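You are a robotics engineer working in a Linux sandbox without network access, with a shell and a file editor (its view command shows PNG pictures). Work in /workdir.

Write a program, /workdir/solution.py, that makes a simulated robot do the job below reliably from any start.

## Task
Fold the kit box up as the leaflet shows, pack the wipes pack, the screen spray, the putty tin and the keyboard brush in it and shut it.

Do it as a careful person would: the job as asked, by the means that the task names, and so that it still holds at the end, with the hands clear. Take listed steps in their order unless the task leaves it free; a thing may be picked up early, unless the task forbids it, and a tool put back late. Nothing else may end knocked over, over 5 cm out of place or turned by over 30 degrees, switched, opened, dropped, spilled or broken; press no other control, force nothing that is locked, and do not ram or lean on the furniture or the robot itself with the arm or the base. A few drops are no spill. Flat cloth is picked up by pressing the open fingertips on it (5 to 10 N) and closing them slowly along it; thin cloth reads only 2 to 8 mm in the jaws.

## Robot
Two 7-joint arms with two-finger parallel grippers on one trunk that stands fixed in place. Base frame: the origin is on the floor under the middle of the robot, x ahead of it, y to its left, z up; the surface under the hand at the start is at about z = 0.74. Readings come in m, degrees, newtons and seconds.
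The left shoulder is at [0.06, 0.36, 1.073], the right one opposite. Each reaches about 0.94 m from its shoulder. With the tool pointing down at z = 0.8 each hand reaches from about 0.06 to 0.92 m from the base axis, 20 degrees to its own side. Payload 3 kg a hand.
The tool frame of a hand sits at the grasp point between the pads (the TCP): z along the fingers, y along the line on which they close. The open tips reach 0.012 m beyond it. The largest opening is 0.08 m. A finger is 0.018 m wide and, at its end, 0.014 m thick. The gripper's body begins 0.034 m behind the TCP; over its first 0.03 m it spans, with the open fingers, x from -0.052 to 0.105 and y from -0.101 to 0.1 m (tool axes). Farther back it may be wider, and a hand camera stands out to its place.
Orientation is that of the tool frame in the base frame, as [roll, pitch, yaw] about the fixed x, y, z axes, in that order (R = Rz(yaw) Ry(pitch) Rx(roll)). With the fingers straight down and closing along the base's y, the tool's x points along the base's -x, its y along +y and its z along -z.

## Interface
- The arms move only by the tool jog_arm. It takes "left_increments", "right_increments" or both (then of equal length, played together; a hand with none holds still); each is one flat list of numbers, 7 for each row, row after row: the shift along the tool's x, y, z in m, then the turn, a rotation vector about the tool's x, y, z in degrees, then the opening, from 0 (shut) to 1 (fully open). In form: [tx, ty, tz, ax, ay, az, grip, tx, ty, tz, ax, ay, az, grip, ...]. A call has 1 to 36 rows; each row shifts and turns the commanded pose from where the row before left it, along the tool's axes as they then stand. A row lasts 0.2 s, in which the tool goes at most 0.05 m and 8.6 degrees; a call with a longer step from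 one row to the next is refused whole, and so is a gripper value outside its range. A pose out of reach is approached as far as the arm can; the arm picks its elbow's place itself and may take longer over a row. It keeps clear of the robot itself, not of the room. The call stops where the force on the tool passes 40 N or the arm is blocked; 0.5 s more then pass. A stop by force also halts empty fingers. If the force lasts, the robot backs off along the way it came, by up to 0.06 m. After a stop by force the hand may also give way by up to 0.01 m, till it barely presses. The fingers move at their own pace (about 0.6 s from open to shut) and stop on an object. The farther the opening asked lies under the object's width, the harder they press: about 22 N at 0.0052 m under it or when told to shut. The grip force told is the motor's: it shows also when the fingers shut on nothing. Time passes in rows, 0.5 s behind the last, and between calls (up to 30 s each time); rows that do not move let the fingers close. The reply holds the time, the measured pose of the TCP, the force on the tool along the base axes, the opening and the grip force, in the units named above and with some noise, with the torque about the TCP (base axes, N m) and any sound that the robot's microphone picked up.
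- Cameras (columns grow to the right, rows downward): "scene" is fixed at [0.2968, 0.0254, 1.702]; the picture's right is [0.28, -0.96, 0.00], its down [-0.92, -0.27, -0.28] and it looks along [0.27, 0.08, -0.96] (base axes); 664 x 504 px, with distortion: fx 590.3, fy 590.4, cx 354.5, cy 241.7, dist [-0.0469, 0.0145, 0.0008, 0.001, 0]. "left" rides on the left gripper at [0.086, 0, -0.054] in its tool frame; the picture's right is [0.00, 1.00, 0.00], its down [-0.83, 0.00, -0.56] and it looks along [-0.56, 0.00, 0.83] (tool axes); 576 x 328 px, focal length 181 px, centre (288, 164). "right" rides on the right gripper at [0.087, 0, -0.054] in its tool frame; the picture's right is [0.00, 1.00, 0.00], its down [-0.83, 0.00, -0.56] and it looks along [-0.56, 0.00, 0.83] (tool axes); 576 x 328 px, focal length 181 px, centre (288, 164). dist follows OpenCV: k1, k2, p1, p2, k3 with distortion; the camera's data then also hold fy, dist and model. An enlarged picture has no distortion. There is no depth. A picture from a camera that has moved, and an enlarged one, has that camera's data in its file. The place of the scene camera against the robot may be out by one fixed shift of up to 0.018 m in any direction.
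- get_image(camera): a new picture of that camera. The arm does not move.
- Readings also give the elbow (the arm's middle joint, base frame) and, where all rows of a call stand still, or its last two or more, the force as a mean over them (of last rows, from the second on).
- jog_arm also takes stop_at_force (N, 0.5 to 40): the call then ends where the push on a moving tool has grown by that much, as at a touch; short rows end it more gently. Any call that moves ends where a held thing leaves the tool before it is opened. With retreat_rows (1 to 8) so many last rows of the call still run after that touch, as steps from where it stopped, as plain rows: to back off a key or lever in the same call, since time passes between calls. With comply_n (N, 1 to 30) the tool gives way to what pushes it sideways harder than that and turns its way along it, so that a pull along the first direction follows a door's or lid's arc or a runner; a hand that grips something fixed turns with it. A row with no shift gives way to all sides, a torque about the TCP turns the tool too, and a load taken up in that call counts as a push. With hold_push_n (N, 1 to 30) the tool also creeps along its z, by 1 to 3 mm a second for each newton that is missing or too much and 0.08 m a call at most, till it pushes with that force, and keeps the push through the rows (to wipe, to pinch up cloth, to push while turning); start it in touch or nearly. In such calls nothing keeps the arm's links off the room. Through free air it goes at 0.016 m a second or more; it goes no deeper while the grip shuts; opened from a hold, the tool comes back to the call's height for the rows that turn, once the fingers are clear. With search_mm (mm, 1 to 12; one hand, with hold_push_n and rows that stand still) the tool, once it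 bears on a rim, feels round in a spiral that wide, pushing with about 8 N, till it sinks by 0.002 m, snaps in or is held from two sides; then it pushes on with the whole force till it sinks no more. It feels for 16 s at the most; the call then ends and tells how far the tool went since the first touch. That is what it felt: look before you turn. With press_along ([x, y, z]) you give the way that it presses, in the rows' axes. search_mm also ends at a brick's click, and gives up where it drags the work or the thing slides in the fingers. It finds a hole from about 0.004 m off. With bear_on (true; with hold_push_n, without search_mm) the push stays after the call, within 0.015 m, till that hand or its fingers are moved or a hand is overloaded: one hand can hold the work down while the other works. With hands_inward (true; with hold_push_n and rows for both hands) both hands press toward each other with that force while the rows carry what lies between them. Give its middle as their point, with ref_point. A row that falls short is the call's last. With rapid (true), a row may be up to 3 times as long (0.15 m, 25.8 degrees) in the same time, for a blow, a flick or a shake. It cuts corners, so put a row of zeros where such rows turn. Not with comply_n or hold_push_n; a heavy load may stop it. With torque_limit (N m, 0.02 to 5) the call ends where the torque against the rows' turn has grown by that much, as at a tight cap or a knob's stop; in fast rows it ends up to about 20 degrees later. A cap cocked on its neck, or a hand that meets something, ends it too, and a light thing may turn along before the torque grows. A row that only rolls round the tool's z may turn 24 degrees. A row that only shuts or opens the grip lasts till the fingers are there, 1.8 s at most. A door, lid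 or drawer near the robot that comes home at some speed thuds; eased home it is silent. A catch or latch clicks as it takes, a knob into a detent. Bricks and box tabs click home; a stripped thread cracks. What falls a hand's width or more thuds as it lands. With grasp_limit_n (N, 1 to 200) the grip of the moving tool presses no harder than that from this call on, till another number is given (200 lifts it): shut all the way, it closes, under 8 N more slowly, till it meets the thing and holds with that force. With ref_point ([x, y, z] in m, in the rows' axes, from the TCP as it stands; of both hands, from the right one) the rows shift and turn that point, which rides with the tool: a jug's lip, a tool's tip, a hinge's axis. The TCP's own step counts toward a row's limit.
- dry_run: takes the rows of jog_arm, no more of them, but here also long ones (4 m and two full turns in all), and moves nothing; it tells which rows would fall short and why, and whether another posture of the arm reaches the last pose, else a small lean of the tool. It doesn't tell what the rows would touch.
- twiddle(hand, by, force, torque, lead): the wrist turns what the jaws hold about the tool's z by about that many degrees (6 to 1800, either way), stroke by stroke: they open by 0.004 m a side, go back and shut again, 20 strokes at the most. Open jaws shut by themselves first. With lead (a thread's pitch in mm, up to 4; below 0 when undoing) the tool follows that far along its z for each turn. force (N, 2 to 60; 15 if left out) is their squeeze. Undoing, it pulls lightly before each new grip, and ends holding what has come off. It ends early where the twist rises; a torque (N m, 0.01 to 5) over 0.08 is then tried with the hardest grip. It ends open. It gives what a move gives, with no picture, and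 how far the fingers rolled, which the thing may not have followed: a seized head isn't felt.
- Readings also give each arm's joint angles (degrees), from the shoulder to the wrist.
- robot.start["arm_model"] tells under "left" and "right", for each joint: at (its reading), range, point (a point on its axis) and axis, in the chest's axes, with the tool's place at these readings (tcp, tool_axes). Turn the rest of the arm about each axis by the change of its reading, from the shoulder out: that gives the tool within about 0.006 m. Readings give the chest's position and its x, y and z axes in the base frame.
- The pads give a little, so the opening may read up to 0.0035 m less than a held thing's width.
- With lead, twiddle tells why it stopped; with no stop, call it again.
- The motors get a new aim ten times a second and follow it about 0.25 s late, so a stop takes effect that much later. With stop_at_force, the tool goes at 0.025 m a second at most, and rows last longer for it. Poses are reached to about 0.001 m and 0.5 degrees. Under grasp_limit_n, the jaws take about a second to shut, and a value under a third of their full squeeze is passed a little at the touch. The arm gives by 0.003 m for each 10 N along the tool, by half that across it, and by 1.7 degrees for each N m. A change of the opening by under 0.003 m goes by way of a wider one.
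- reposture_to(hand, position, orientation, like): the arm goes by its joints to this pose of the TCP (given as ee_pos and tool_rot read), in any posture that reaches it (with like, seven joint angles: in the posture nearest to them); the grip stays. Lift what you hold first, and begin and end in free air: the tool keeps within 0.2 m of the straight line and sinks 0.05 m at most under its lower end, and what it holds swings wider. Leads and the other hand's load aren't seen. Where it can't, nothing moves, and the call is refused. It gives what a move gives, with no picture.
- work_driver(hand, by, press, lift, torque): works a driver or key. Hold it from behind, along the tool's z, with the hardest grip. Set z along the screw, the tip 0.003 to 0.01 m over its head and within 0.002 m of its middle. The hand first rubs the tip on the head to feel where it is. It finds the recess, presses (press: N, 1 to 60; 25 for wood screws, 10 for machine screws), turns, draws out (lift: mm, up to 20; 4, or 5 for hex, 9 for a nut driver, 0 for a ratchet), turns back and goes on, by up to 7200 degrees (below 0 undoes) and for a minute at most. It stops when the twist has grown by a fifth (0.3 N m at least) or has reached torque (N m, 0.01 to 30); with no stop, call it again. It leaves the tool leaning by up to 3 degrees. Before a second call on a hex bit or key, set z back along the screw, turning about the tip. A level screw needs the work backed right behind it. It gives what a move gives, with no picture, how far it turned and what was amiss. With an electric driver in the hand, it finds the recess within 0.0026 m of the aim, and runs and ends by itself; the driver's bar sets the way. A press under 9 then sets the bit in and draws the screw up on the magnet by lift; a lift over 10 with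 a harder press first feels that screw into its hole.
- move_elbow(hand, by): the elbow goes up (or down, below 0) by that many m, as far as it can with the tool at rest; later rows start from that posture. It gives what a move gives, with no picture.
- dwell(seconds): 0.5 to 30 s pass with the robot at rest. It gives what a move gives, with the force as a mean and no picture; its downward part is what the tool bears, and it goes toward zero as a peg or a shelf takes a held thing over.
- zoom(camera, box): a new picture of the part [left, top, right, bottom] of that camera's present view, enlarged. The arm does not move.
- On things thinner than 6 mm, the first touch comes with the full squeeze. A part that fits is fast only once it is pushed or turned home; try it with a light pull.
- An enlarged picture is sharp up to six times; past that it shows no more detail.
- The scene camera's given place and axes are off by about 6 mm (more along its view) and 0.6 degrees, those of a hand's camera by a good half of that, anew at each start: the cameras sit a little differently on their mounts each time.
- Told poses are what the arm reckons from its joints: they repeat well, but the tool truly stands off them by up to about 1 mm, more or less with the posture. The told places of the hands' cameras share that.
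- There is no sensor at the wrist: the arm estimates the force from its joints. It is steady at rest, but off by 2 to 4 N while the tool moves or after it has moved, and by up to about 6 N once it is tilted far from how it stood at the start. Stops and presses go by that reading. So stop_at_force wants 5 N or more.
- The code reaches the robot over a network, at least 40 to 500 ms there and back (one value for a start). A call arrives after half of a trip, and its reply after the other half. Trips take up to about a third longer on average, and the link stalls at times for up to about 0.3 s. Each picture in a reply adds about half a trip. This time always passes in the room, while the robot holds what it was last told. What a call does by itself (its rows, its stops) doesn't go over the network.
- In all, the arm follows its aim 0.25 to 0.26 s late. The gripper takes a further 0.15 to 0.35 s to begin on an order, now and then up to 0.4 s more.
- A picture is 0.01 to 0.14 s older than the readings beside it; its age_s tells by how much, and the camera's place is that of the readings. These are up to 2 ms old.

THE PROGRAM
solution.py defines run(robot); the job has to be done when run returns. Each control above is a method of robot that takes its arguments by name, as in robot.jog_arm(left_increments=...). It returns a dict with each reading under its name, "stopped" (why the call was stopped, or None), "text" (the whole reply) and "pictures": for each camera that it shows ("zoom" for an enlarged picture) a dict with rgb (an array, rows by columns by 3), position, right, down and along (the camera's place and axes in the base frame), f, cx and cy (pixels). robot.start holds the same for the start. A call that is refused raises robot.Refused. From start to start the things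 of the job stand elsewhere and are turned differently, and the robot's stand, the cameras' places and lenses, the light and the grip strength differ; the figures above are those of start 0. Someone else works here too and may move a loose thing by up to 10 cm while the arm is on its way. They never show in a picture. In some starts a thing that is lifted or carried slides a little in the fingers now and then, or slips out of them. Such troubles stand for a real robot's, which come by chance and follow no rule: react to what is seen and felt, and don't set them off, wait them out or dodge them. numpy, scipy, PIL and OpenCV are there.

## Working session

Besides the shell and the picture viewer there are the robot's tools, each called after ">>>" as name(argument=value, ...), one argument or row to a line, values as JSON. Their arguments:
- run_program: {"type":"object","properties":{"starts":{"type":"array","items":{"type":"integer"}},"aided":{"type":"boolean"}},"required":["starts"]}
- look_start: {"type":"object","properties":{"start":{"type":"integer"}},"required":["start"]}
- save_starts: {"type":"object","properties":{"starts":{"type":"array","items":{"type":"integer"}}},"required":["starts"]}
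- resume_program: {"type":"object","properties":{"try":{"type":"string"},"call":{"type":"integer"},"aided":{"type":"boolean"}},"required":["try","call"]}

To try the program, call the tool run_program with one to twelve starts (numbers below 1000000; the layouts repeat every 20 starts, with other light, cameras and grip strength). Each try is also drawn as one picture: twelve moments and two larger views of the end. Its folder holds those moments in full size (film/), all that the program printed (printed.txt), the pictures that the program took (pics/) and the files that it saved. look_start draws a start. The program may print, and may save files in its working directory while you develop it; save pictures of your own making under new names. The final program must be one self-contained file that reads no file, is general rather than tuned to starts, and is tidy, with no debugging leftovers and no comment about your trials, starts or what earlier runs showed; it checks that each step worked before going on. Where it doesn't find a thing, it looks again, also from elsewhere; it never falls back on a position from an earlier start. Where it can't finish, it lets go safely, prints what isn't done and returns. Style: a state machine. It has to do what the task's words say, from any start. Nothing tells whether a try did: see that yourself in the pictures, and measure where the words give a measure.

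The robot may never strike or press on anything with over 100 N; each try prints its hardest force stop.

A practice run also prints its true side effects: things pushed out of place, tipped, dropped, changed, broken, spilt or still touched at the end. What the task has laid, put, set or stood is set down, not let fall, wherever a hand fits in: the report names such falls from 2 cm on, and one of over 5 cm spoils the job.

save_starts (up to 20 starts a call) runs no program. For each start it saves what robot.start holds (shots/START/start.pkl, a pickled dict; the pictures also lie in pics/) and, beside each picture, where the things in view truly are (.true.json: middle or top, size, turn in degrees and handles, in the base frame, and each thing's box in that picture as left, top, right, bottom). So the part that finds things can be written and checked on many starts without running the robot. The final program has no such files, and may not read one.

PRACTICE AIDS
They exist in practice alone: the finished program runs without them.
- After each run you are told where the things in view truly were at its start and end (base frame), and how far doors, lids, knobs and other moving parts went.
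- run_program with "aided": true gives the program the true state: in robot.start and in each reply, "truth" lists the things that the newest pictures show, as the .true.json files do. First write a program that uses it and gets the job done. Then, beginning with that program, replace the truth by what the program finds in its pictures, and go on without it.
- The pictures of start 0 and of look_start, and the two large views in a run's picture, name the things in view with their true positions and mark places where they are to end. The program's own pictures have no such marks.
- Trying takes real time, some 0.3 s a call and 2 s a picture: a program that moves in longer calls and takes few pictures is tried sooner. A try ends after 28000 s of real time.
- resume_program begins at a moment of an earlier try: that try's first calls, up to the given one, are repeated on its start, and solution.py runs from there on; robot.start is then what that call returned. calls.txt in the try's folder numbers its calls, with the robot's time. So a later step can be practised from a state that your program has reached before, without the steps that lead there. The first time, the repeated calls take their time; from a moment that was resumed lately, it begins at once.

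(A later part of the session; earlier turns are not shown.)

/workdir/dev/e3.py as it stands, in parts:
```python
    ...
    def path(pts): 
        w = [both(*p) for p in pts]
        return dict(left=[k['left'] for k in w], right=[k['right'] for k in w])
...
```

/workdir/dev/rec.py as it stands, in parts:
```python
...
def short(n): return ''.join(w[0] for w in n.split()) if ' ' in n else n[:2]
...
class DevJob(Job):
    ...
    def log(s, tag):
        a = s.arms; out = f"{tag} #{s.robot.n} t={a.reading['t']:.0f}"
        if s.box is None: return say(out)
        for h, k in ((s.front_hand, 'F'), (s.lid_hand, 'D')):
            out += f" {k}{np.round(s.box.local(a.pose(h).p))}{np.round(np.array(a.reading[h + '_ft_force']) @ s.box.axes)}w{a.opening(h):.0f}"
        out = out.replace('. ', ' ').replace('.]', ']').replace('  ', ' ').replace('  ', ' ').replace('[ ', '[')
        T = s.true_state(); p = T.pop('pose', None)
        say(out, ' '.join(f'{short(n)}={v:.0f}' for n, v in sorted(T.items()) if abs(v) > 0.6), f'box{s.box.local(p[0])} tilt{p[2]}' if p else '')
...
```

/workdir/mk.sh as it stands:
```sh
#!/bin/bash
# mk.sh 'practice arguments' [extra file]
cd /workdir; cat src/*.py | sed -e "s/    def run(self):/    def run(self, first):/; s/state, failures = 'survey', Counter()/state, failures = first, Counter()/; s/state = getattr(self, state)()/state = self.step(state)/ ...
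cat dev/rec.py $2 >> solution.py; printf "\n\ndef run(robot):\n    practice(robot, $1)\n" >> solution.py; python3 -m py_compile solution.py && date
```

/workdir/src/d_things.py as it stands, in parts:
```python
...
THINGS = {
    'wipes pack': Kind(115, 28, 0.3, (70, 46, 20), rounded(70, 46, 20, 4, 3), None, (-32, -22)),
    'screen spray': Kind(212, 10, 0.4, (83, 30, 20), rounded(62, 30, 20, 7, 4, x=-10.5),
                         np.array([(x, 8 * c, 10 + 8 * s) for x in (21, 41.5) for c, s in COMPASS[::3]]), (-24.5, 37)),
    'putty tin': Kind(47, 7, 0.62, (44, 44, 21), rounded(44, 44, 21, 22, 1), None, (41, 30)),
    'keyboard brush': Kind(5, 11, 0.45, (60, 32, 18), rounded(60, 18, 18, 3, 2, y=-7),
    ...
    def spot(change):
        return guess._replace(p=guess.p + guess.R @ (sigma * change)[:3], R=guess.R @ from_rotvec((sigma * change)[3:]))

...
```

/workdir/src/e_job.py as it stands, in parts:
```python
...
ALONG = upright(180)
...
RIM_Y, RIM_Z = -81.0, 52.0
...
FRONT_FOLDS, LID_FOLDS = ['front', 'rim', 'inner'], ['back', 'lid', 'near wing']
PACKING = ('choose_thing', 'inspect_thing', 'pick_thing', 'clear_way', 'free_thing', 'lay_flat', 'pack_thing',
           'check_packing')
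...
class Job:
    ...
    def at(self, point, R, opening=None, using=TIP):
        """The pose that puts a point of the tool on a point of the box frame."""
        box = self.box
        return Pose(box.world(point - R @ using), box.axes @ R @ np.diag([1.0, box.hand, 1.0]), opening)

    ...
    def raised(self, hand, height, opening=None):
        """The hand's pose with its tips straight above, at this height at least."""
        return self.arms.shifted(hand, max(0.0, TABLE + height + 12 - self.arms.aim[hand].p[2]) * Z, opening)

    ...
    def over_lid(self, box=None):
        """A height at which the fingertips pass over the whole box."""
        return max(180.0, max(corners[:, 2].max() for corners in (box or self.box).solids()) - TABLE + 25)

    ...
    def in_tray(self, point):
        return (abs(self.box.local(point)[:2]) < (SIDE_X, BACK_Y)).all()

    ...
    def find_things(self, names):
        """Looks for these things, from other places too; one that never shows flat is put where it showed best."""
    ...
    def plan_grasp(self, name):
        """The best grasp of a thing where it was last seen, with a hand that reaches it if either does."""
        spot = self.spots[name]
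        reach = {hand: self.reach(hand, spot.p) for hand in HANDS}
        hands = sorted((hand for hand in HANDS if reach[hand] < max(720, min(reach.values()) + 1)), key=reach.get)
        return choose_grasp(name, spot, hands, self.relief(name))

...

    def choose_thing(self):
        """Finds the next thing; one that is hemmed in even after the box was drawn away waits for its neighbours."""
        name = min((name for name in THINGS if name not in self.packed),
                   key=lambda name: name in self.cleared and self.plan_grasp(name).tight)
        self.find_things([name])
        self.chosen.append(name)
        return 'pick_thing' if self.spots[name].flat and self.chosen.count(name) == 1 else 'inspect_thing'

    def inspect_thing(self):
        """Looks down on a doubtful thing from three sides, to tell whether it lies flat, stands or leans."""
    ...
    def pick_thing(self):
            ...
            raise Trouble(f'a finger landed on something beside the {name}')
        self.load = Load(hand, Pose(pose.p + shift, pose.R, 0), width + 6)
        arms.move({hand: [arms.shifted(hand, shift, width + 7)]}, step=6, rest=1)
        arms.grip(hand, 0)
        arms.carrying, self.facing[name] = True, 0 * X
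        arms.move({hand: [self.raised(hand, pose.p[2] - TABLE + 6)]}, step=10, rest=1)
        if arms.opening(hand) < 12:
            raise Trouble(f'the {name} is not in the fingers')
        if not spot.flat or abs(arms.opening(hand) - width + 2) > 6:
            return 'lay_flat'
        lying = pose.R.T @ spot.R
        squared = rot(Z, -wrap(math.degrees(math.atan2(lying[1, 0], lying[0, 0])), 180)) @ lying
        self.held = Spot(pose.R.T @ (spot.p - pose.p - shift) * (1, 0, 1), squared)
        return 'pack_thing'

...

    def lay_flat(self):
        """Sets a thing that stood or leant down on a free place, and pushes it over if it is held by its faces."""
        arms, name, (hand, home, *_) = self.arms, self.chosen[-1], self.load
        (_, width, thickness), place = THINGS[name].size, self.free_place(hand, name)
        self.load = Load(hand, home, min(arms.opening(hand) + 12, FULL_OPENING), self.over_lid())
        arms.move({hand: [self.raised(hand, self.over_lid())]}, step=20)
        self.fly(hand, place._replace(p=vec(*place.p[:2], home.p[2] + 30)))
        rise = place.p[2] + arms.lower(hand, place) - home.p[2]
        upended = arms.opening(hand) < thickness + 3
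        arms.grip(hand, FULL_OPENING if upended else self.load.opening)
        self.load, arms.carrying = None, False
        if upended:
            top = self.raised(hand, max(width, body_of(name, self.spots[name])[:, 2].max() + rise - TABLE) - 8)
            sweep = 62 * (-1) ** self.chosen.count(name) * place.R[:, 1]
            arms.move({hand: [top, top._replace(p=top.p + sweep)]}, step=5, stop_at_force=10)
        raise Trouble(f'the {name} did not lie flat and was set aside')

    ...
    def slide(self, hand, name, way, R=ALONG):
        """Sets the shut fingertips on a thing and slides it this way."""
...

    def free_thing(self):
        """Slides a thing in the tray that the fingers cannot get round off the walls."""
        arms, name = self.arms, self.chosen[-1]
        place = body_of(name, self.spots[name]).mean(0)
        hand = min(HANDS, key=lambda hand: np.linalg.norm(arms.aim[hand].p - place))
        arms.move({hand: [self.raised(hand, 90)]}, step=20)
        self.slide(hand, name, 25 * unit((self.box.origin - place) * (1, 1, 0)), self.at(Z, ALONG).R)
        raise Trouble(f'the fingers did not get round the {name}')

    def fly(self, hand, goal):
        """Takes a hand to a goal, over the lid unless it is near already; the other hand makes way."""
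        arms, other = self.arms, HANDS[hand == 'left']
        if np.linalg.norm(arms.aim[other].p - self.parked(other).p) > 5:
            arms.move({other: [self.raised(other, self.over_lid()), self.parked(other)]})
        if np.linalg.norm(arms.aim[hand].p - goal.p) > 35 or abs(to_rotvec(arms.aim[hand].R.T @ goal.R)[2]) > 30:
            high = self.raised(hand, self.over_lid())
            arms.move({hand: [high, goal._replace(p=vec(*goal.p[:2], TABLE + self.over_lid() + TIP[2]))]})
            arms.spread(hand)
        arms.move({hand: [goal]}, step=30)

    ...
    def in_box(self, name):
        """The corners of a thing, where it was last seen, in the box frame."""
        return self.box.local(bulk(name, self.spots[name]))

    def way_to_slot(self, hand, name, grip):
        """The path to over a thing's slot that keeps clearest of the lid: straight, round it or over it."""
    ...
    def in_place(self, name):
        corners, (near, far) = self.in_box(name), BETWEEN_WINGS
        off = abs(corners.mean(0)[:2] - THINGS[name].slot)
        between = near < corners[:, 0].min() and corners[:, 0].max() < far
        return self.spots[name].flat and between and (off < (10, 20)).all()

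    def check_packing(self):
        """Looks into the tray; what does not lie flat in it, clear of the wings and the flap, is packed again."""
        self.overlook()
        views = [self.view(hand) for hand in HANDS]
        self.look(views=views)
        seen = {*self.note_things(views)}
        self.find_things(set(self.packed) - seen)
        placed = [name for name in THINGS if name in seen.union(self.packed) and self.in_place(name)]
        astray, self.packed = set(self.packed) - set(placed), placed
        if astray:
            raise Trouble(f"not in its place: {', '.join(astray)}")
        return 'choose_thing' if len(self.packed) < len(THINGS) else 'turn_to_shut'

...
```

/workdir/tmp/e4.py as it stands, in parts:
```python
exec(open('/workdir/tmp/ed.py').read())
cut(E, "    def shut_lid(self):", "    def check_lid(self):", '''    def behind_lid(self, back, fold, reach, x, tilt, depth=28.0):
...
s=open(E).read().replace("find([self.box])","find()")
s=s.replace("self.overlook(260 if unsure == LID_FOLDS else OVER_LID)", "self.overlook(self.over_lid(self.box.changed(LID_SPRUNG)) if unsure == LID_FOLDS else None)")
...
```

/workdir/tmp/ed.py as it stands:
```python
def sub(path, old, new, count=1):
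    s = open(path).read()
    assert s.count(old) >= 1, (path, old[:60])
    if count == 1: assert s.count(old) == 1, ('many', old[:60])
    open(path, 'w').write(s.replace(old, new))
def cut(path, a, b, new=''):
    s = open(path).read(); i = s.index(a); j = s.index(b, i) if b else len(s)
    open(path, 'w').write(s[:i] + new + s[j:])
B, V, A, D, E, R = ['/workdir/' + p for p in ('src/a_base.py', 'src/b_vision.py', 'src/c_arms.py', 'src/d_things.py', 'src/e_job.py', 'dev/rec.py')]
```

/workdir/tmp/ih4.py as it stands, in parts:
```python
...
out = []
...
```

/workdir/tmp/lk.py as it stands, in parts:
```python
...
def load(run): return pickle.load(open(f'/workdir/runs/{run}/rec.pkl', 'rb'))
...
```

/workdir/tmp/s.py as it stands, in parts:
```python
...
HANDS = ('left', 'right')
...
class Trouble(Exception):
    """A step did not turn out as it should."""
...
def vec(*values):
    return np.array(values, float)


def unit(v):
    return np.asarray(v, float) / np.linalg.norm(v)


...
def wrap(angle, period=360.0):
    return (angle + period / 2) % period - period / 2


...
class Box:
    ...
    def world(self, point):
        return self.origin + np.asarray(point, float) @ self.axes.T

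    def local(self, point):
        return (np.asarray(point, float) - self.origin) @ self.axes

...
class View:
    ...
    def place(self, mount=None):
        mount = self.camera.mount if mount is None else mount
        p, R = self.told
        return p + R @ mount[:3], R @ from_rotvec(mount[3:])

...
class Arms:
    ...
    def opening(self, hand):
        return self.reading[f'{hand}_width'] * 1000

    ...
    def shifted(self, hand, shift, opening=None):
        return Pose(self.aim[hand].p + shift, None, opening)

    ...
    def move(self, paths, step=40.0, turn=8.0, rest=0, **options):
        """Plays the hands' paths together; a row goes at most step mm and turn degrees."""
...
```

```bash
cd /workdir && cat > tmp/e1.py <<'EOF'
exec(open('/workdir/tmp/ed.py').read())
cut(E, "    def free_thing(self):", "    def fly(self, hand, goal):", '''    def free_thing(self):
        """Slides a thing in the tray that the fingers cannot get round to its slot, or nudges it off a wall's top."""
        arms, name, R = self.arms, self.chosen[-1], self.at(Z, ALONG).R
        corners = self.in_box(name)
        middle, head = corners.mean(0), corners[corners[:, 2] > corners[:, 2].max() - 8].mean(0)
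        hand = min(HANDS, key=lambda hand: np.linalg.norm(arms.aim[hand].p - self.box.world(middle)))
        arms.move({hand: [self.raised(hand, 90)]}, step=20)
        if head[2] > RIM_Z:
            inward = unit((unit(middle - head) - unit(head)) * (1, 1, 0))
            behind, past = (self.at(vec(*head[:2], RIM_Z + 2) + way * inward, ALONG, 0) for way in (-45, 25))
            self.fly(hand, behind._replace(p=behind.p + 35 * Z))
            arms.move({hand: [behind, past]}, step=5, stop_at_force=10)
        else:
            self.slide(hand, name, self.box.axes @ (vec(*THINGS[name].slot, middle[2]) - middle), R)
        raise Trouble(f'the fingers did not get round the {name}')

''')
sub(E, """            sweep = 62 * (-1) ** self.chosen.count(name) * place.R[:, 1]
            arms.move({hand: [top, top._replace(p=top.p + sweep)]}, step=5, stop_at_force=10)
""", """            arms.move({hand: [top]}, rest=1)
            arms.move({hand: [arms.shifted(hand, 62 * (-1) ** self.chosen.count(name) * place.R[:, 1])]}, step=32)
""")
cut(E, "    def choose_thing(self):", "        self.find_things([name])\n        self.chosen.append", '''    def choose_thing(self):
        """Finds the next thing. Strays in the tray go first, by turns; a hemmed-in thing waits for its neighbours."""
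        def rank(name):
            if name in self.chosen and self.in_tray(self.spots[name].p):
                return -1, self.chosen.count(name)
            return name in self.cleared and self.plan_grasp(name).tight, 0

        name = min((name for name in THINGS if name not in self.packed), key=rank)
''')
EOF
python tmp/e1.py && awk 'length>120' src/*.py; sed -n '/def crease_lid_flaps/,/def at_wing/p' src/e_job.py; grep -n "TROUBLE\|   at\|   !" runs/114_start171/log.txt | head -5 | cut -c1-330;  grep -n "TROUBLE\|   at\|   !" runs/114_start159/log.txt | head -4 | cut -c1-330
```

```text
    def crease_lid_flaps(self):
        """Creases the far wing and the flap till they stay square, and the near wing so that it springs out.

        That spring against the side wall is what keeps the lid shut.
        """
        front, lid, arms = self.front_hand, self.lid_hand, self.arms
        self.approach(lambda: {front: [self.at((0, 20, 100), TOWARD_FRONT, 60), self.at((0, 150, 80), TOWARD_FRONT)],
                               lid: [self.at((0, 330, 100), lean(Y, 22) @ TOWARD_LID, FULL_OPENING)]})
        self.hold(front, vec(0, 150, CARD), TOWARD_FRONT, 29)

        def crease(name, top, reach, tilt, lowest, finger):
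            def behind(fold, squeeze):
                x, z = edge_of(0, reach, fold)
                if fold >= 90 - tilt:
                    c, s = cs(fold)
                    x, z = edge_of(0, reach - 8, fold)
                    return finger(x - squeeze * s, z + squeeze * c)
                low = max(lowest, z - 8)
                return finger(x - (z - low) * math.tan(math.radians(tilt)) - squeeze, low)

            start, rest = min(self.box.folds[name], 80), 0.55 * top
            beside = behind(start - 2, -10)
            arms.move({lid: [finger(reach + 10, 60), beside._replace(p=beside.p + 8 * Z)]}, step=25)
            arms.move({lid: [beside]}, step=3)
            folding = [a for a in (start - 2, *range(25, top, 15), top) if a >= start - 2]
            arms.move({lid: [behind(a, 5 if a < 80 else 3.5) for a in folding]}, step=8,
                      rest=15 if name == 'flap' else 4)
            easing = [behind(a, -5) for a in np.linspace(top - 20, rest - 30, 4)]
            arms.move({lid: [*easing, finger(reach - 5, 62)]}, step=15)
            self.box = self.box.changed({name: rest})

        def at_wing(s):
16:   ! 93 ['stopped in row 2 (left hand): the force on the tool passed its limit at 40 N (the readings are from after the stop); the commanded pose is now the measured one']
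17:TROUBLE start_front_wall a move ended early: stopped in row 2 (left hand): the force on the tool passed its limit at 40 N (the readings are from after the stop); the commanded pose is now the measured one
26:   ! 132 ['heard: click, click']
49:TROUBLE-DROP wp [-13.  -8.  80.] (array([-26., -15.,  13.]), -3, 0)
50:TROUBLE pack_thing dropped
21:   ! 132 ['heard: click, click']
35:   ! 243 ['stopped in row 12 (right hand): the force on the tool passed its limit at 40 N (the readings are from after the stop); the commanded pose is now the measured one']
36:TROUBLE crease_lid_flaps a move ended early: stopped in row 12 (right hand): the force on the tool passed its limit at 40 N (the readings are from after the stop); the commanded pose is now the measured one
58:TROUBLE-DROP wp [ -9. -12.  80.] (array([-14., -13.,  13.]), 0, 0)
```

```bash
cd /workdir && grep -h "^TROUBLE [a-z_]* " runs/1{0,1}[0-9]_start*/log.txt 2>/dev/null | grep -v "dropped\|lay_flat\|free_thing" | cut -c1-125 | sed 's/row [0-9]*/row/' | sort | uniq -c | sort -rn | head -30; ls runs | cut -c1-3 | uniq -c | tail -16 | tr '\n' ' '
```

```text
     15 TROUBLE pick_thing a finger landed on something beside the screen spray
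     10 TROUBLE pick_thing not found: putty tin
      7 TROUBLE pick_thing a finger landed on something beside the keyboard brush
      6 TROUBLE pick_thing not found: screen spray
      5 TROUBLE pick_thing not found: wipes pack
      5 TROUBLE pick_thing not found: keyboard brush
      5 TROUBLE pick_thing a finger landed on something beside the putty tin
      3 TROUBLE pack_thing the wipes pack met something on its way down
      2 TROUBLE start_front_wall a move ended early: stopped in row (left hand): the force on the tool passed its limit at 40 N (th
      2 TROUBLE pack_thing a move ended early: stopped in row (left hand): the held thing left the tool; the commanded pose is now
      2 TROUBLE crease_lid_flaps a move ended early: stopped in row (right hand): the force on the tool passed its limit at 40 N (t
      2 TROUBLE check_packing not in its place: wipes pack
      2 TROUBLE check_packing not in its place: putty tin
      1 TROUBLE tuck_wing a move ended early: stopped in row (left hand): the force on the tool changed by as much as was asked; th
      1 TROUBLE start_lid_flaps the front wall slid out of the fingers
      1 TROUBLE start_front_wall the front wall still lies flat
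      1 TROUBLE roll_front_wall a move ended early: stopped in row (right hand): the force on the tool passed its limit at 44 N (t
      1 TROUBLE pick_thing the putty tin stood on edge
      1 TROUBLE pick_thing the putty tin is not in the fingers
      1 TROUBLE pick_thing the keyboard brush is not in the fingers
      1 TROUBLE pick_thing a move ended early: stopped in row (right hand): the held thing left the tool; the commanded pose is now
      1 TROUBLE pick_thing a move ended early: stopped in row (left hand): the held thing left the tool; the commanded pose is now 
      1 TROUBLE pack_thing the keyboard brush met something on its way down
      1 TROUBLE pack_thing a move ended early: stopped in row (right hand): the held thing left the tool; the commanded pose is now
      1 TROUBLE pack_thing a move ended early: stopped in row (right hand): the held thing left the tool; the commanded pose is no
      1 TROUBLE fold_back_ears the holding hand found no card under it
      1 TROUBLE crease_lid_flaps a move ended early: stopped in row (right hand): the force on the tool passed its limit at 40 N (
      1 TROUBLE check_packing not in its place: screen spray
      1 TROUBLE check_packing not in its place: keyboard brush
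      1 TROUBLE check_lid the lid is not shut
      6 099       1 100       6 101       1 102       1 103       1 104      12 105      10 106       1 107       1 108       1 109      12 110      12 111      12 112      12 113      10 114 
```

```bash
cd /workdir && sed -i "s/print('\\\\n'.join(l for l in LINES if loud or l.startswith('TROUBLE'))); print(' '.join(job.trail))/print('\\\\n'.join(l for l in LINES if loud)); print(' '.join(t for t in job.trail if loud or '!' in t or '(f' in t), job.trail[-1:])/" dev/rec.py && tail -3 dev/rec.py && ./mk.sh "tries=22, cls=Drop" tmp/x3.py
```

```text
        job.snap('end'); job.save()
        print('\n'.join(l for l in LINES if loud)); print(' '.join(t for t in job.trail if loud or '!' in t or '(f' in t), job.trail[-1:])
    return job
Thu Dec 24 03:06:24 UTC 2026
```

>>> run_program(
  starts=[165,166,167,171,154,161],
  aided=true,
)

```text
start 165: the program ran to its end; ended at 822 s after 496 calls; force stops 0; side effects: kit spray was dropped, not set down; screen spray was let fall 17 cm into its place; picture: runs/115_start165/film.png
truly, at the start (base frame, m): kit box middle [0.416, -0.025, 0.741], turned -18.0 degrees; wipes pack middle [0.655, 0.117, 0.75], turned 100.0 degrees; kit box inside top [0.417, -0.023, 0.743], turned -18.0 degrees; screen spray middle [0.666, 0.242, 0.75], turned -11.0 degrees; putty tin middle [0.603, -0.117, 0.75], turned -88.0 degrees; keyboard brush middle [0.681, -0.043, 0.749], turned 9.0 degrees; kit box right lid wing middle [0.57, 0.152, 0.741], turned to 0.0 degrees (shut 90.0, open 0.0); kit box lid flap middle [0.51, 0.272, 0.741], turned to 0.0 degrees (shut 90.0, open 0.0); kit box lid middle [0.48, 0.177, 0.741], turned to 0.0 degrees (shut 90.0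, open 0.0); kit box right back ear middle [0.548, 0.047, 0.741], turned to 0.0 degrees (shut 90.0, open 0.0); kit box left lid wing middle [0.392, 0.209, 0.741], turned to 0.0 degrees (shut 90.0, open 0.0); kit box back wall middle [0.449, 0.079, 0.741], turned to -0.0 degrees (shut 90.0, open 0.0); kit box right front ear middle [0.482, -0.161, 0.741], turned to -0.0 degrees (shut 90.0, open 0.0); kit box right side middle [0.515, -0.056, 0.741], turned to -0.0 degrees (shut 90.0, open 0.0); kit box left back ear middle [0.35, 0.109, 0.741], turned to 0.0 degrees (shut 90.0, open 0.0); kit box front wall middle [0.384, -0.129, 0.741], turned to -0.0 degrees (shut 90.0, open 0.0)
truly, at the end (base frame, m): kit box inside top [0.506, -0.146, 0.743], turned -7.0 degrees; kit box wall top middle [0.496, -0.228, 0.791], turned to 89.1 degrees (shut 90.0, open 0.0); kit box lid middle [0.506, -0.143, 0.787], turned to 92.1 degrees (shut 90.0, open 0.0); kit box inner wall middle [0.496, -0.224, 0.766], turned to 90.1 degrees (shut 90.0, open 0.0); kit box front wall middle [0.495, -0.231, 0.766], turned to 89.4 degrees (shut 90.0, open 0.0); kit box left lid wing middle [0.431, -0.136, 0.768], turned to 87.8 degrees (shut 90.0, open 0.0); kit box left side middle [0.427, -0.138, 0.766], turned to 89.5 degrees (shut 90.0, open 0.0); kit box right side middle [0.584, -0.157, 0.766], turned to 89.8 degrees (shut 90.0, open 0.0); kit box back wall middle [0.516, -0.064, 0.766], turned to 90.3 degrees (shut 90.0, open 0.0); folded teal t-shirt middle [0.514, -0.479, 0.769], turned -89.0 degrees; folded teal t-shirt middle [0.519, -0.472, 0.75], turned -91.0 degrees; box leaflet middle [0.875, -0.003, 0.873], turned -91.0 degrees
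truly, parts that move: kit box right lid wing turns from 90 (shut) to 0 (open) degrees: 0 at the start, 0 to 172 on the way, 92.3 at the end; kit box lid flap turns from 90 (shut) to 0 (open) degrees: 0 at the start, 0 to 172 on the way, 97.9 at the end; kit box lid turns from 90 (shut) to 0 (open) degrees: 0 at the start, -3.2 to 92.1 on the way, 92.1 at the end; kit box right back ear turns from 90 (shut) to 0 (open) degrees: 0 at the start, -36.3 to 168.1 on the way, 85.1 at the end; kit box left lid wing turns from 90 (shut) to 0 (open) degrees: 0 at the start, -0.1 to 92.2 on the way, 87.8 at the end; kit box back wall turns from 90 (shut) to 0 (open) degrees: -0 at the start, -8.7 to 90.5 on the way, 90.3 at the end; kit box right front ear turns from 90 (shut) to 0 (open) degrees: -0 at the start, -35.8 to 137 on the way, 89.6 at the end; kit box right side turns from 90 (shut) to 0 (open) degrees: -0 at the start, -0 to 150.2 on the way, 89.8 at the end
pack thing: dropped
pack thing: dropped
pack thing: dropped

pt301! pt356! pt411! ['cl493']

start 166: the program ran to its end; ended at 1015 s after 589 calls; force stops 0; side effects: kit spray was dropped, not set down; screen spray was let fall 15 cm into its place; picture: runs/115_start166/film.png
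truly, at the start (base frame, m): kit box middle [0.437, 0.152, 0.741], turned -19.0 degrees; wipes pack middle [0.673, 0.162, 0.75], turned -25.0 degrees; kit box inside top [0.437, 0.153, 0.743], turned -19.0 degrees; screen spray middle [0.684, 0.267, 0.75], turned -118.0 degrees; putty tin middle [0.668, -0.069, 0.75], turned -42.0 degrees; keyboard brush middle [0.586, 0.046, 0.749], turned 2.0 degrees; kit box right front ear middle [0.499, 0.014, 0.741], turned to -0.0 degrees (shut 90.0, open 0.0); kit box inner wall middle [0.383, -0.003, 0.741], turned to -0.0 degrees (shut 90.0, open 0.0); kit box wall top middle [0.392, 0.023, 0.741], turned to -0.0 degrees (shut 90.0, open 0.0); kit box front wall middle [0.401, 0.049, 0.741], turned to -0.0 degrees (shut 90.0, open 0.0); kit box lid flap middle [0.538, 0.446, 0.741], turned to -0.0 degrees (shut 90.0, open 0.0); kit box lid middle [0.505, 0.353, 0.741], turned to -0.0 degrees (shut 90.0, open 0.0); kit box right lid wing middle [0.595, 0.325, 0.741], turned to 0.0 degrees (shut 90.0, open 0.0); kit box right side middle [0.535, 0.118, 0.741], turned to -0.0 degrees (shut 90.0, open 0.0); kit box left lid wing middle [0.418, 0.386, 0.741], turned to 0.0 degrees (shut 90.0, open 0.0); kit box back wall middle [0.472, 0.255, 0.741], turned to -0.0 degrees (shut 90.0, open 0.0)
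truly, at the end (base frame, m): kit box inside top [0.535, -0.041, 0.743], turned -7.0 degrees; kit box wall top middle [0.525, -0.123, 0.791], turned to 88.5 degrees (shut 90.0, open 0.0); kit box lid middle [0.536, -0.038, 0.787], turned to 92.1 degrees (shut 90.0, open 0.0); kit box inner wall middle [0.525, -0.119, 0.767], turned to 90.7 degrees (shut 90.0, open 0.0); kit box front wall middle [0.525, -0.126, 0.766], turned to 89.4 degrees (shut 90.0, open 0.0); kit box left lid wing middle [0.461, -0.031, 0.768], turned to 87.8 degrees (shut 90.0, open 0.0); kit box right lid wing middle [0.608, -0.05, 0.768], turned to 92.4 degrees (shut 90.0, open 0.0); kit box left side middle [0.456, -0.033, 0.766], turned to 89.5 degrees (shut 90.0, open 0.0); kit box right side middle [0.614, -0.053, 0.766], turned to 89.5 degrees (shut 90.0, open 0.0); kit box back wall middle [0.545, 0.041, 0.766], turned to 90.3 degrees (shut 90.0, open 0.0); folded teal t-shirt middle [0.514, -0.379, 0.769], turned -89.0 degrees; folded teal t-shirt middle [0.519, -0.372, 0.75], turned -91.0 degrees; box leaflet middle [0.865, 0.107, 0.873], turned -95.0 degrees
truly, parts that move: kit box right front ear turns from 90 (shut) to 0 (open) degrees: -0 at the start, -36.9 to 139.3 on the way, 89.6 at the end; kit box inner wall turns from 90 (shut) to 0 (open) degrees: -0 at the start, -0 to 110.2 on the way, 90.7 at the end; kit box wall top turns from 90 (shut) to 0 (open) degrees: -0 at the start, -0 to 97.1 on the way, 88.5 at the end; kit box front wall turns from 90 (shut) to 0 (open) degrees: -0 at the start, -0 to 90.5 on the way, 89.4 at the end; kit box lid flap turns from 90 (shut) to 0 (open) degrees: -0 at the start, -0.4 to 172 on the way, 98 at the end; kit box lid turns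 from 90 (shut) to 0 (open) degrees: -0 at the start, -2.4 to 92.1 on the way, 92.1 at the end; kit box right lid wing turns from 90 (shut) to 0 (open) degrees: 0 at the start, -0.1 to 172 on the way, 92.4 at the end; kit box right side turns from 90 (shut) to 0 (open) degrees: -0 at the start, -0 to 150.4 on the way, 89.5 at the end
pack thing: dropped
pack thing: dropped
pack thing: dropped
lay flat: the putty tin did not lie flat and was set aside
lay flat: the putty tin did not lie flat and was set aside

pt289! pt344! pt367! lf410! lf443! ['cl586']

start 167: the program ran to its end; ended at 1011 s after 571 calls; force stops 0; side effects: keyboard brush was let fall 4 cm into its place; picture: runs/115_start167/film.png
truly, at the start (base frame, m): kit box middle [0.516, -0.04, 0.741], turned 22.0 degrees; wipes pack middle [0.726, -0.031, 0.75], turned 154.0 degrees; kit box inside top [0.516, -0.038, 0.743], turned 22.0 degrees; screen spray middle [0.737, 0.122, 0.75], turned 179.0 degrees; putty tin middle [0.727, -0.116, 0.75], turned 95.0 degrees; keyboard brush middle [0.732, -0.187, 0.749], turned 143.0 degrees; kit box left front ear middle [0.462, -0.18, 0.741], turned to -0.0 degrees (shut 90.0, open 0.0); kit box inner wall middle [0.578, -0.192, 0.741], turned to 0.0 degrees (shut 90.0, open 0.0); kit box wall top middle [0.568, -0.166, 0.741], turned to -0.0 degrees (shut 90.0, open 0.0); kit box front wall middle [0.557, -0.14, 0.741], turned to -0.0 degrees (shut 90.0, open 0.0); kit box left side middle [0.42, -0.079, 0.741], turned to -0.0 degrees (shut 90.0, open 0.0); kit box right lid wing middle [0.522, 0.195, 0.741], turned to 0.0 degrees (shut 90.0, open 0.0); kit box right back ear middle [0.572, 0.1, 0.741], turned to 0.0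 degrees (shut 90.0, open 0.0); kit box right front ear middle [0.654, -0.103, 0.741], turned to -0.0 degrees (shut 90.0, open 0.0); kit box right side middle [0.613, -0.001, 0.741], turned to -0.0 degrees (shut 90.0, open 0.0); kit box lid middle [0.437, 0.157, 0.741], turned to 0.0 degrees (shut 90.0, open 0.0)
truly, at the end (base frame, m): kit box inside top [0.531, -0.077, 0.743], turned -7.0 degrees; kit box wall top middle [0.52, -0.159, 0.791], turned to 87.3 degrees (shut 90.0, open 0.0); kit box lid middle [0.531, -0.074, 0.787], turned to 92.1 degrees (shut 90.0, open 0.0); kit box inner wall middle [0.521, -0.155, 0.767], turned to 91.8 degrees (shut 90.0, open 0.0); kit box front wall middle [0.52, -0.162, 0.766], turned to 89.4 degrees (shut 90.0, open 0.0); kit box left lid wing middle [0.456, -0.067, 0.768], turned to 87.8 degrees (shut 90.0, open 0.0); kit box left side middle [0.452, -0.069, 0.766], turned to 89.5 degrees (shut 90.0, open 0.0); kit box right side middle [0.609, -0.089, 0.766], turned to 89.5 degrees (shut 90.0, open 0.0); kit box back wall middle [0.541, 0.004, 0.766], turned to 90.4 degrees (shut 90.0, open 0.0); box leaflet middle [0.918, -0.092, 0.873], turned -96.0 degrees; folded teal t-shirt middle [0.564, -0.529, 0.769], turned -89.0 degrees; folded teal t-shirt middle [0.569, -0.522, 0.75], turned -91.0 degrees
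truly, parts that move: kit box left front ear turns from 90 (shut) to 0 (open) degrees: -0 at the start, -43.3 to 140.3 on the way, 89.6 at the end; kit box inner wall turns from 90 (shut) to 0 (open) degrees: 0 at the start, 0 to 110.9 on the way, 91.8 at the end; kit box wall top turns from 90 (shut) to 0 (open) degrees: -0 at the start, -0 to 97.5 on the way, 87.3 at the end; kit box front wall turns from 90 (shut) to 0 (open) degrees: -0 at the start, -0 to 90.5 on the way, 89.4 at the end; kit box left side turns from 90 (shut) to 0 (open) degrees: -0 at the start, -0.1 to 152.1 on the way, 89.5 at the end; kit box right lid wing turns from 90 (shut) to 0 (open) degrees: 0 at the start, 0 to 172 on the way, 92.6 at the end; kit box right back ear turns from 90 (shut) to 0 (open) degrees: 0 at the start, -35.5 to 169.6 on the way, 83.6 at the end; kit box right front ear turns from 90 (shut) to 0 (open) degrees: -0 at the start, -35 to 139 on the way, 89.6 at the end
pack thing: dropped
free thing: the fingers did not get round the screen spray
lay flat: the screen spray did not lie flat and was set aside
pack thing: dropped
pack thing: dropped
free thing: the fingers did not get round the keyboard brush

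pt296! ft337! lf370! pt429! pt484! ft512! ['cl568']

start 171: the program ran to its end; ended at 885 s after 496 calls; force stops 0; side effects: kit wipes was dropped, not set down; wipes pack was let fall 6 cm into its place; picture: runs/115_start171/film.png
truly, at the start (base frame, m): kit box middle [0.533, -0.03, 0.741], turned 18.0 degrees; wipes pack middle [0.704, 0.113, 0.75], turned 79.0 degrees; kit box inside top [0.532, -0.028, 0.743], turned 18.0 degrees; screen spray middle [0.809, 0.251, 0.75], turned 80.0 degrees; putty tin middle [0.741, -0.087, 0.75], turned 48.0 degrees; keyboard brush middle [0.762, 0.021, 0.749], turned 140.0 degrees; kit box lid middle [0.468, 0.172, 0.741], turned to 0.0 degrees (shut 90.0, open 0.0); kit box lid flap middle [0.439, 0.266, 0.741], turned to 0.0 degrees (shut 90.0, open 0.0); kit box right lid wing middle [0.557, 0.204, 0.741], turned to 0.0 degrees (shut 90.0, open 0.0); kit box left lid wing middle [0.378, 0.147, 0.741], turned to 0.0 degrees (shut 90.0, open 0.0); kit box left front ear middle [0.468, -0.166, 0.741], turned to -0.0 degrees (shut 90.0, open 0.0); kit box back wall middle [0.5, 0.074, 0.741], turned to -0.0 degrees (shut 90.0, open 0.0); kit box front wall middle [0.566, -0.134, 0.741], turned to -0.0 degrees (shut 90.0, open 0.0); kit box wall top middle [0.574, -0.16, 0.741], turned to -0.0 degrees (shut 90.0, open 0.0); kit box inner wall middle [0.583, -0.186, 0.741], turned to 0.0 degrees (shut 90.0, open 0.0); kit box right back ear middle [0.599, 0.104, 0.741], turned to 0.0 degrees (shut 90.0, open 0.0)
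truly, at the end (base frame, m): kit box inside top [0.537, -0.039, 0.743], turned -8.0 degrees; kit box wall top middle [0.526, -0.121, 0.791], turned to 87.8 degrees (shut 90.0, open 0.0); kit box lid middle [0.537, -0.036, 0.787], turned to 92.1 degrees (shut 90.0, open 0.0); kit box inner wall middle [0.526, -0.118, 0.767], turned to 91.3 degrees (shut 90.0, open 0.0); kit box front wall middle [0.525, -0.125, 0.766], turned to 89.4 degrees (shut 90.0, open 0.0); kit box left lid wing middle [0.462, -0.029, 0.768], turned to 87.8 degrees (shut 90.0, open 0.0); kit box left side middle [0.458, -0.031, 0.766], turned to 89.5 degrees (shut 90.0, open 0.0); kit box right side middle [0.615, -0.052, 0.766], turned to 89.5 degrees (shut 90.0, open 0.0); kit box back wall middle [0.548, 0.042, 0.766], turned to 90.4 degrees (shut 90.0, open 0.0); folded teal t-shirt middle [0.564, -0.429, 0.769], turned -89.0 degrees; folded teal t-shirt middle [0.569, -0.422, 0.75], turned -91.0 degrees; box leaflet middle [0.929, 0.002, 0.873], turned -89.0 degrees
truly, parts that move: kit box lid turns from 90 (shut) to 0 (open) degrees: 0 at the start, -2.5 to 92.1 on the way, 92.1 at the end; kit box lid flap turns from 90 (shut) to 0 (open) degrees: 0 at the start, 0 to 172 on the way, 98.1 at the end; kit box right lid wing turns from 90 (shut) to 0 (open) degrees: 0 at the start, 0 to 172 on the way, 92.5 at the end; kit box left lid wing turns from 90 (shut) to 0 (open) degrees: 0 at the start, -0.1 to 94.7 on the way, 87.8 at the end; kit box left front ear turns from 90 (shut) to 0 (open) degrees: -0 at the start, -38.9 to 141.8 on the way, 89.6 at the end; kit box back wall turns from 90 (shut) to 0 (open) degrees: -0 at the start, -6 to 90.5 on the way, 90.4 at the end; kit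 box front wall turns from 90 (shut) to 0 (open) degrees: -0 at the start, -0 to 90.5 on the way, 89.4 at the end; kit box wall top turns from 90 (shut) to 0 (open) degrees: -0 at the start, -0 to 96.9 on the way, 87.8 at the end
pack thing: dropped
pack thing: dropped
free thing: the fingers did not get round the screen spray
free thing: the fingers did not get round the screen spray
pack thing: dropped

pt266! pt289! ft317! ft347! pt376! ['cl493']

start 154: the program ran to its end; ended at 660 s after 441 calls; force stops 0; side effects: kit spray on the floor; kit spray was dropped, not set down; picture: runs/115_start154/film.png
truly, at the start (base frame, m): kit box middle [0.475, 0.051, 0.741], turned 24.0 degrees; wipes pack middle [0.723, 0.116, 0.75], turned -92.0 degrees; kit box inside top [0.474, 0.052, 0.743], turned 24.0 degrees; screen spray middle [0.613, 0.313, 0.75], turned -12.0 degrees; putty tin middle [0.714, -0.045, 0.75], turned 1.0 degrees; keyboard brush middle [0.724, 0.031, 0.749], turned -1.0 degrees; kit box inner wall middle [0.542, -0.099, 0.741], turned to -0.0 degrees (shut 90.0, open 0.0); kit box wall top middle [0.531, -0.074, 0.741], turned to -0.0 degrees (shut 90.0, open 0.0); kit box right front ear middle [0.614, -0.008, 0.741], turned to -0.0 degrees (shut 90.0, open 0.0); kit box front wall middle [0.519, -0.049, 0.741], turned to -0.0 degrees (shut 90.0, open 0.0); kit box right lid wing middle [0.473, 0.286, 0.741], turned to 0.0 degrees (shut 90.0, open 0.0); kit box right back ear middle [0.526, 0.192, 0.741], turned to 0.0 degrees (shut 90.0, open 0.0); kit box lid middle [0.389, 0.245, 0.741], turned to -0.0 degrees (shut 90.0, open 0.0); kit box left front ear middle [0.425, -0.092, 0.741], turned to -0.0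 degrees (shut 90.0, open 0.0); kit box back wall middle [0.431, 0.15, 0.741], turned to -0.0 degrees (shut 90.0, open 0.0); kit box right side middle [0.57, 0.093, 0.741], turned to -0.0 degrees (shut 90.0, open 0.0)
truly, at the end (base frame, m): kit box middle [0.481, -0.13, 0.741], turned -1.0 degrees; wipes pack middle [0.45, -0.151, 0.753], turned -1.0 degrees; kit box inside top [0.481, -0.128, 0.743], turned -1.0 degrees; screen spray middle [0.515, 0.632, 0.01], turned -150.0 degrees; putty tin middle [0.714, -0.045, 0.75], turned 1.0 degrees; keyboard brush middle [0.724, 0.031, 0.749], turned -1.0 degrees; kit box wall top middle [0.48, -0.211, 0.791], turned to 89.2 degrees (shut 90.0, open 0.0); folded teal t-shirt middle [0.564, -0.429, 0.769], turned -89.0 degrees; kit box front wall middle [0.48, -0.214, 0.766], turned to 89.4 degrees (shut 90.0, open 0.0); kit box inner wall middle [0.48, -0.207, 0.766], turned to 90.0 degrees (shut 90.0, open 0.0); folded teal t-shirt middle [0.569, -0.422, 0.75], turned -91.0 degrees; kit box lid flap middle [0.483, 0.115, 0.869], turned to 97.8 degrees (shut 90.0, open 0.0); kit box right side middle [0.56, -0.131, 0.766], turned to 89.9 degrees (shut 90.0, open 0.0); kit box left side middle [0.402, -0.129, 0.766], turned to 89.2 degrees (shut 90.0, open 0.0); kit box lid middle [0.483, 0.062, 0.811], turned to -1.1 degrees (shut 90.0, open 0.0); kit box right lid wing middle [0.556, 0.053, 0.829], turned to 92.2 degrees (shut 90.0, open 0.0)
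truly, parts that move: kit box inner wall turns from 90 (shut) to 0 (open) degrees: -0 at the start, -0 to 109.2 on the way, 90 at the end; kit box wall top turns from 90 (shut) to 0 (open) degrees: -0 at the start, -0 to 97.5 on the way, 89.2 at the end; kit box right front ear turns from 90 (shut) to 0 (open) degrees: -0 at the start, -38.9 to 139.1 on the way, 89.6 at the end; kit box front wall turns from 90 (shut) to 0 (open) degrees: -0 at the start, -0 to 90.5 on the way, 89.4 at the end; kit box right lid wing turns from 90 (shut) to 0 (open) degrees: 0 at the start, 0 to 172 on the way, 92.2 at the end; kit box right back ear turns from 90 (shut) to 0 (open) degrees: 0 at the start, -39.4 to 170.8 on the way, 88.5 at the end; kit box lid turns from 90 (shut) to 0 (open) degrees: -0 at the start, -2.9 to 8 on the way, -1.1 at the end; kit box left front ear turns from 90 (shut) to 0 (open) degrees: -0 at the start, -33.7 to 143.7 on the way, 89.6 at the end
pack thing: dropped
pack thing: dropped
choose thing: the screen spray is not in view
choose thing: the screen spray is not in view
choose thing: the screen spray is not in view
choose thing: the screen spray is not in view
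choose thing: the screen spray is not in view
not done: choose thing and the steps after it

pt261! pt320! ct332! ct355! ct378! ct401! ct424! ['ct424!']

start 161: the program ran to its end; ended at 1080 s after 670 calls; force stops 2, the hardest at 40 N; side effects: none; picture: runs/115_start161/film.png
truly, at the start (base frame, m): kit box middle [0.563, 0.041, 0.741], turned -6.0 degrees; wipes pack middle [0.794, 0.116, 0.75], turned 81.0 degrees; kit box inside top [0.563, 0.043, 0.743], turned -6.0 degrees; screen spray middle [0.781, 0.29, 0.75], turned 24.0 degrees; putty tin middle [0.743, -0.104, 0.75], turned -140.0 degrees; keyboard brush middle [0.803, -0.006, 0.749], turned -148.0 degrees; kit box left lid wing middle [0.493, 0.265, 0.741], turned to 0.0 degrees (shut 90.0, open 0.0); kit box lid middle [0.586, 0.252, 0.741], turned to 0.0 degrees (shut 90.0, open 0.0); kit box left back ear middle [0.472, 0.16, 0.741], turned to 0.0 degrees (shut 90.0, open 0.0); kit box back wall middle [0.575, 0.149, 0.741], turned to -0.0 degrees (shut 90.0, open 0.0); kit box lid flap middle [0.596, 0.351, 0.741], turned to 0.0 degrees (shut 90.0, open 0.0); kit box right lid wing middle [0.679, 0.246, 0.741], turned to 0.0 degrees (shut 90.0, open 0.0); kit box inner wall middle [0.546, -0.122, 0.741], turned to 0.0 degrees (shut 90.0, open 0.0); kit box left side middle [0.46, 0.052, 0.741], turned to -0.0 degrees (shut 90.0, open 0.0); kit box right back ear middle [0.678, 0.138, 0.741], turned to 0.0 degrees (shut 90.0, open 0.0); folded teal t-shirt middle [0.614, -0.379, 0.769], turned -89.0 degrees
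truly, at the end (base frame, m): kit box wall top middle [0.516, -0.16, 0.791], turned to 89.4 degrees (shut 90.0, open 0.0); kit box lid middle [0.527, -0.075, 0.787], turned to 92.1 degrees (shut 90.0, open 0.0); kit box inner wall middle [0.517, -0.157, 0.766], turned to 89.7 degrees (shut 90.0, open 0.0); kit box front wall middle [0.516, -0.164, 0.766], turned to 89.4 degrees (shut 90.0, open 0.0); kit box right lid wing middle [0.6, -0.087, 0.768], turned to 92.2 degrees (shut 90.0, open 0.0); kit box left lid wing middle [0.452, -0.068, 0.768], turned to 87.8 degrees (shut 90.0, open 0.0); kit box right side middle [0.604, -0.09, 0.766], turned to 91.2 degrees (shut 90.0, open 0.0); kit box left side middle [0.448, -0.07, 0.766], turned to 89.5 degrees (shut 90.0, open 0.0); kit box back wall middle [0.537, 0.003, 0.766], turned to 90.3 degrees (shut 90.0, open 0.0); folded teal t-shirt middle [0.614, -0.379, 0.769], turned -89.0 degrees; folded teal t-shirt middle [0.619, -0.372, 0.75], turned -91.0 degrees; box leaflet middle [0.973, 0.09, 0.873], turned -83.0 degrees
truly, parts that move: kit box left lid wing turns from 90 (shut) to 0 (open) degrees: 0 at the start, 0 to 98.1 on the way, 87.8 at the end; kit box lid turns from 90 (shut) to 0 (open) degrees: 0 at the start, -3.3 to 92.1 on the way, 92.1 at the end; kit box left back ear turns from 90 (shut) to 0 (open) degrees: 0 at the start, -17.6 to 171.5 on the way, 89.8 at the end; kit box back wall turns from 90 (shut) to 0 (open) degrees: -0 at the start, -8.5 to 90.5 on the way, 90.3 at the end; kit box lid flap turns from 90 (shut) to 0 (open) degrees: 0 at the start, -0.1 to 172 on the way, 97.9 at the end; kit box right lid wing turns from 90 (shut) to 0 (open) degrees: 0 at the start, -0.1 to 172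 on the way, 92.2 at the end; kit box inner wall turns from 90 (shut) to 0 (open) degrees: 0 at the start, 0 to 107.2 on the way, 89.7 at the end; kit box left side turns from 90 (shut) to 0 (open) degrees: -0 at the start, -0 to 144 on the way, 89.5 at the end
start side walls: a move ended early: stopped in row 2 (right hand): the force on the tool passed its limit at 40 N (the readings are from after the stop); the commanded pose is now the measured one
pack thing: dropped
free thing: the fingers did not get round the wipes pack
free thing: the fingers did not get round the wipes pack
pack thing: dropped
lay flat: the putty tin did not lie flat and was set aside
lay flat: the putty tin did not lie flat and was set aside
pack thing: dropped

ssw15! pt285! ft326! ft356! pt439! lf482! lf515! pt585! ['cl667']
```

```bash
cd /workdir && cat > tmp/sl.py <<'EOF'
import glob, pickle, os, numpy as np
for d in sorted(glob.glob('/workdir/runs/*_start*')):
    if int(os.path.basename(d)[:3]) < 80 or not os.path.exists(d + '/rec.pkl'): continue
    if not os.path.exists(d + '/log.txt') or not any('left the tool' in l and l.startswith('TROUBLE p') for l in open(d + '/log.txt')): continue
    R = pickle.load(open(d + '/rec.pkl', 'rb')); C = R['calls']
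    for i, (n, kw, r) in enumerate(C):
        if 'left the tool' in (r.get('stopped') or ''):
            h = 'left' if '(left hand)' in r['text'] else 'right'
            st = [k for k, s in R['snaps'].items() if s['n'] <= i][-1]
            if not st.startswith('p'): continue
            j = i - 1
            while j > 0 and not (C[j][0] == 'jog_arm' and C[j][2][h + '_width'] - C[i - 1][2].get(h + '_width', 0) > 0.003) and i - j < 8: j -= 1
            print(os.path.basename(d), st, r['text'].split('stopped in ')[1][:7], 'moved', np.round((np.array(r[h + '_ee_pos']) - C[j][2].get(h + '_ee_pos', 0)) * 1000), 'dt', round(r['t'] - C[j][2]['t'], 1))
EOF
python tmp/sl.py; grep -n "TROUBLE-DROP\|TROUBLE start\|   at" runs/115_start154/log.txt runs/115_start161/log.txt | cut -c1-220 | head -8; grep -h "TROUBLE-INSP.* pt\|TROUBLE-FREE" runs/115_start1{66,61,71,67}/log.txt | cut -c1-170; cat runs/112_start143/printed.txt; grep -c . runs/112_start143/calls.txt
```

```text
099_start37 pack_thing@323 row 9 ( moved [ -6.  -8. 175.] dt 5.8
101_start40 pick_thing row 3 ( moved [ 0.  1. 18.] dt 4.0
105_start28 pack_thing row 16  moved [ -55. -219.   60.] dt 7.1
runs/115_start154/log.txt:42:TROUBLE-DROP wp [59. 19. 80.] (array([41., 14., 13.]), 0, 0)
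runs/115_start154/log.txt:68:TROUBLE-DROP ss [-25.  37. 147.] (array([  22.,  762., -730.]), 31, 0)
runs/115_start161/log.txt:8:TROUBLE start_side_walls a move ended early: stopped in row 2 (right hand): the force on the tool passed its limit at 40 N (the readings are from after the stop); the commanded pose is now the
runs/115_start161/log.txt:54:TROUBLE-DROP wp [42. 35. 80.] (array([39., 46., 34.]), -28, 43)
runs/115_start161/log.txt:119:TROUBLE-DROP pt [104.   7.  80.] (array([ 94., -35.,  22.]), -86, 86)
runs/115_start161/log.txt:176:TROUBLE-DROP kb [ 57. -22.  80.] (array([ 44., -30.,  12.]), -3, 0)
TROUBLE-INSP 403 pt ASKEW [101.  28.  23.] top46 tilt85 (array([100.,  28.,  22.]), -86, 86)
TROUBLE-INSP 436 pt ASKEW [179. -21.  21.] top44 tilt85 (array([178., -21.,  22.]), -89, 86)
TROUBLE-INSP 471 pt flat [215. -19.  11.] top21 tilt0 (array([214., -19.,  10.]), 62, 180)
TROUBLE-FREE 331 wp (array([39., 46., 34.]), -28, 44) -> (array([31., 45., 13.]), -24, 0) (array([-0.,  1.,  1.]), -1, 0)
TROUBLE-FREE 365 wp (array([32., 45., 13.]), -24, 0) -> (array([-34., -20.,  13.]), -24, 0) (array([-0.,  2.,  1.]), -1, 0)
TROUBLE-INSP 475 pt ASKEW [100. -35.  23.] top46 tilt86 (array([ 98., -34.,  22.]), -86, 86)
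TROUBLE-INSP 508 pt ASKEW [179. -44.  21.] top44 tilt87 (array([178., -44.,  22.]), -86, 86)
TROUBLE-INSP 543 pt flat [219. -40.  10.] top21 tilt0 (array([217., -40.,  10.]), -81, 0)
TROUBLE-FREE 322 ss (array([40., 47., 34.]), 90, 38) -> (array([35., 47., 13.]), 90, 0) (array([ 1., -1.,  1.]), 0, 0)
TROUBLE-FREE 356 ss (array([36., 49., 13.]), -88, 0) -> (array([-23.,  40.,  13.]), -88, 0) (array([3., 2., 1.]), 2, 0)
TROUBLE-INSP 401 pt flat [160.  12.  10.] top21 tilt0 (array([161.,  11.,  10.]), -37, 180)
TROUBLE-FREE 342 ss (array([60., 50., 43.]), -90, 55) -> (array([33., 50., 45.]), 89, 92) (array([-0., -1.,  1.]), 0, 0)
TROUBLE-INSP 453 pt flat [118.  11.  10.] top21 tilt0 (array([118.,  10.,  10.]), 73, 0)
TROUBLE-FREE 521 kb (array([ 45., -34.,  12.]), 0, 0) -> (array([ 36., -31.,  12.]), -1, 0) (array([ 0., -1.,  1.]), 0, 0)
pack thing: a move ended early: stopped in row 11 (right hand): the held thing left the tool; the commanded pose is now the measured one
409Traceback (most recent call last):
  File "/workdir/tmp/sl.py", line 9, in <module>
    st = [k for k, s in R['snaps'].items() if s['n'] <= i][-1]
         ~~~~~~~~~~~~~~~~~~~~~~~~~~~~~~~~~~~~~~~~~~~~~~~~~^^^^
IndexError: list index out of range
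```

```bash
cd /workdir && cat > tmp/e1.py <<'EOF'
exec(open('/workdir/tmp/ed.py').read())
sub(E, """        if not spot.flat or abs(arms.opening(hand) - width + 2) > 6:
            return 'lay_flat'
""", """        if not spot.flat or self.in_tray(spot.p) or abs(arms.opening(hand) - width + 2) > 6:
            return 'set_aside'
""")
sub(E, """    def lay_flat(self):
        \"\"\"Sets a thing that stood or leant down on a free place, and pushes it over if it is held by its faces.\"\"\"
""", """    def set_aside(self):
        \"\"\"Sets a thing that lay amiss down on a free place, and pushes it over if it is held by its faces.\"\"\"
""")
sub(E, "raise Trouble(f'the {name} did not lie flat and was set aside')", "raise Trouble(f'the {name} lay amiss and was set aside')")
sub(E, "'free_thing', 'lay_flat', 'pack_thing'", "'free_thing', 'set_aside', 'pack_thing'")
sub(E, """        \"\"\"Looks into the tray; what does not lie flat in it, clear of the wings and the flap, is packed again.\"\"\"
""", """        \"\"\"Looks into the tray; what does not lie flat in it, clear of the wings and the flap, is packed again.

        So is a thing that fell in by itself, unless two tries have failed to take it out.
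        \"\"\"
""")
sub(E, """        placed = [name for name in THINGS if name in seen.union(self.packed) and self.in_place(name)]
""", """        settled = {name for name in seen if self.chosen.count(name) > 2}.union(self.packed)
        placed = [name for name in THINGS if name in settled and self.in_place(name)]
""")
EOF
python tmp/e1.py && awk 'length>120' src/*.py; grep -n "lay_flat" src/*.py; cat > tmp/x4.py <<'EOF'


class Drop(DevJob):
    def truth_of(s, name):
        return [(s.box.local(np.array(x['centre']) * 1000).round(), round(wrap(x['yaw'] - s.box.yaw, 180)), x['tilt']) for x in s.robot.truth if x['name'] == name]
    def pack_thing(s):
        arms, hand, name, grip = s.arms, s.load.hand, s.chosen[-1], s.held
        if not hasattr(s, 'rng'):
            s.rng = np.random.default_rng(int(abs(sum(s.robot.start['left_ee_pos']) * 1e4)))
            s.drop = {list(THINGS)[i] for i in s.rng.choice(4, 2, replace=False)}
        if name not in s.drop: return super().pack_thing()
        s.drop.remove(name); s.load = s.load._replace(lift=s.over_lid())
        arms.move({hand: s.way_to_slot(hand, name, grip)[:-1] + [s.at((*THINGS[name].slot, 82), ALONG)]}, step=25, rest=1)
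        arms.carrying = False
        arms.grip(hand, THINGS[name].size[1] + 6)
        arms.grip(hand, 0); s.robot.get_image(camera=hand)
        print('DROP', short(name), *s.truth_of(name))
        raise Trouble('dropped')
EOF
./mk.sh "tries=22, cls=Drop, stop='turn_to_shut'" tmp/x4.py
```

```text
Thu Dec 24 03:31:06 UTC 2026
```

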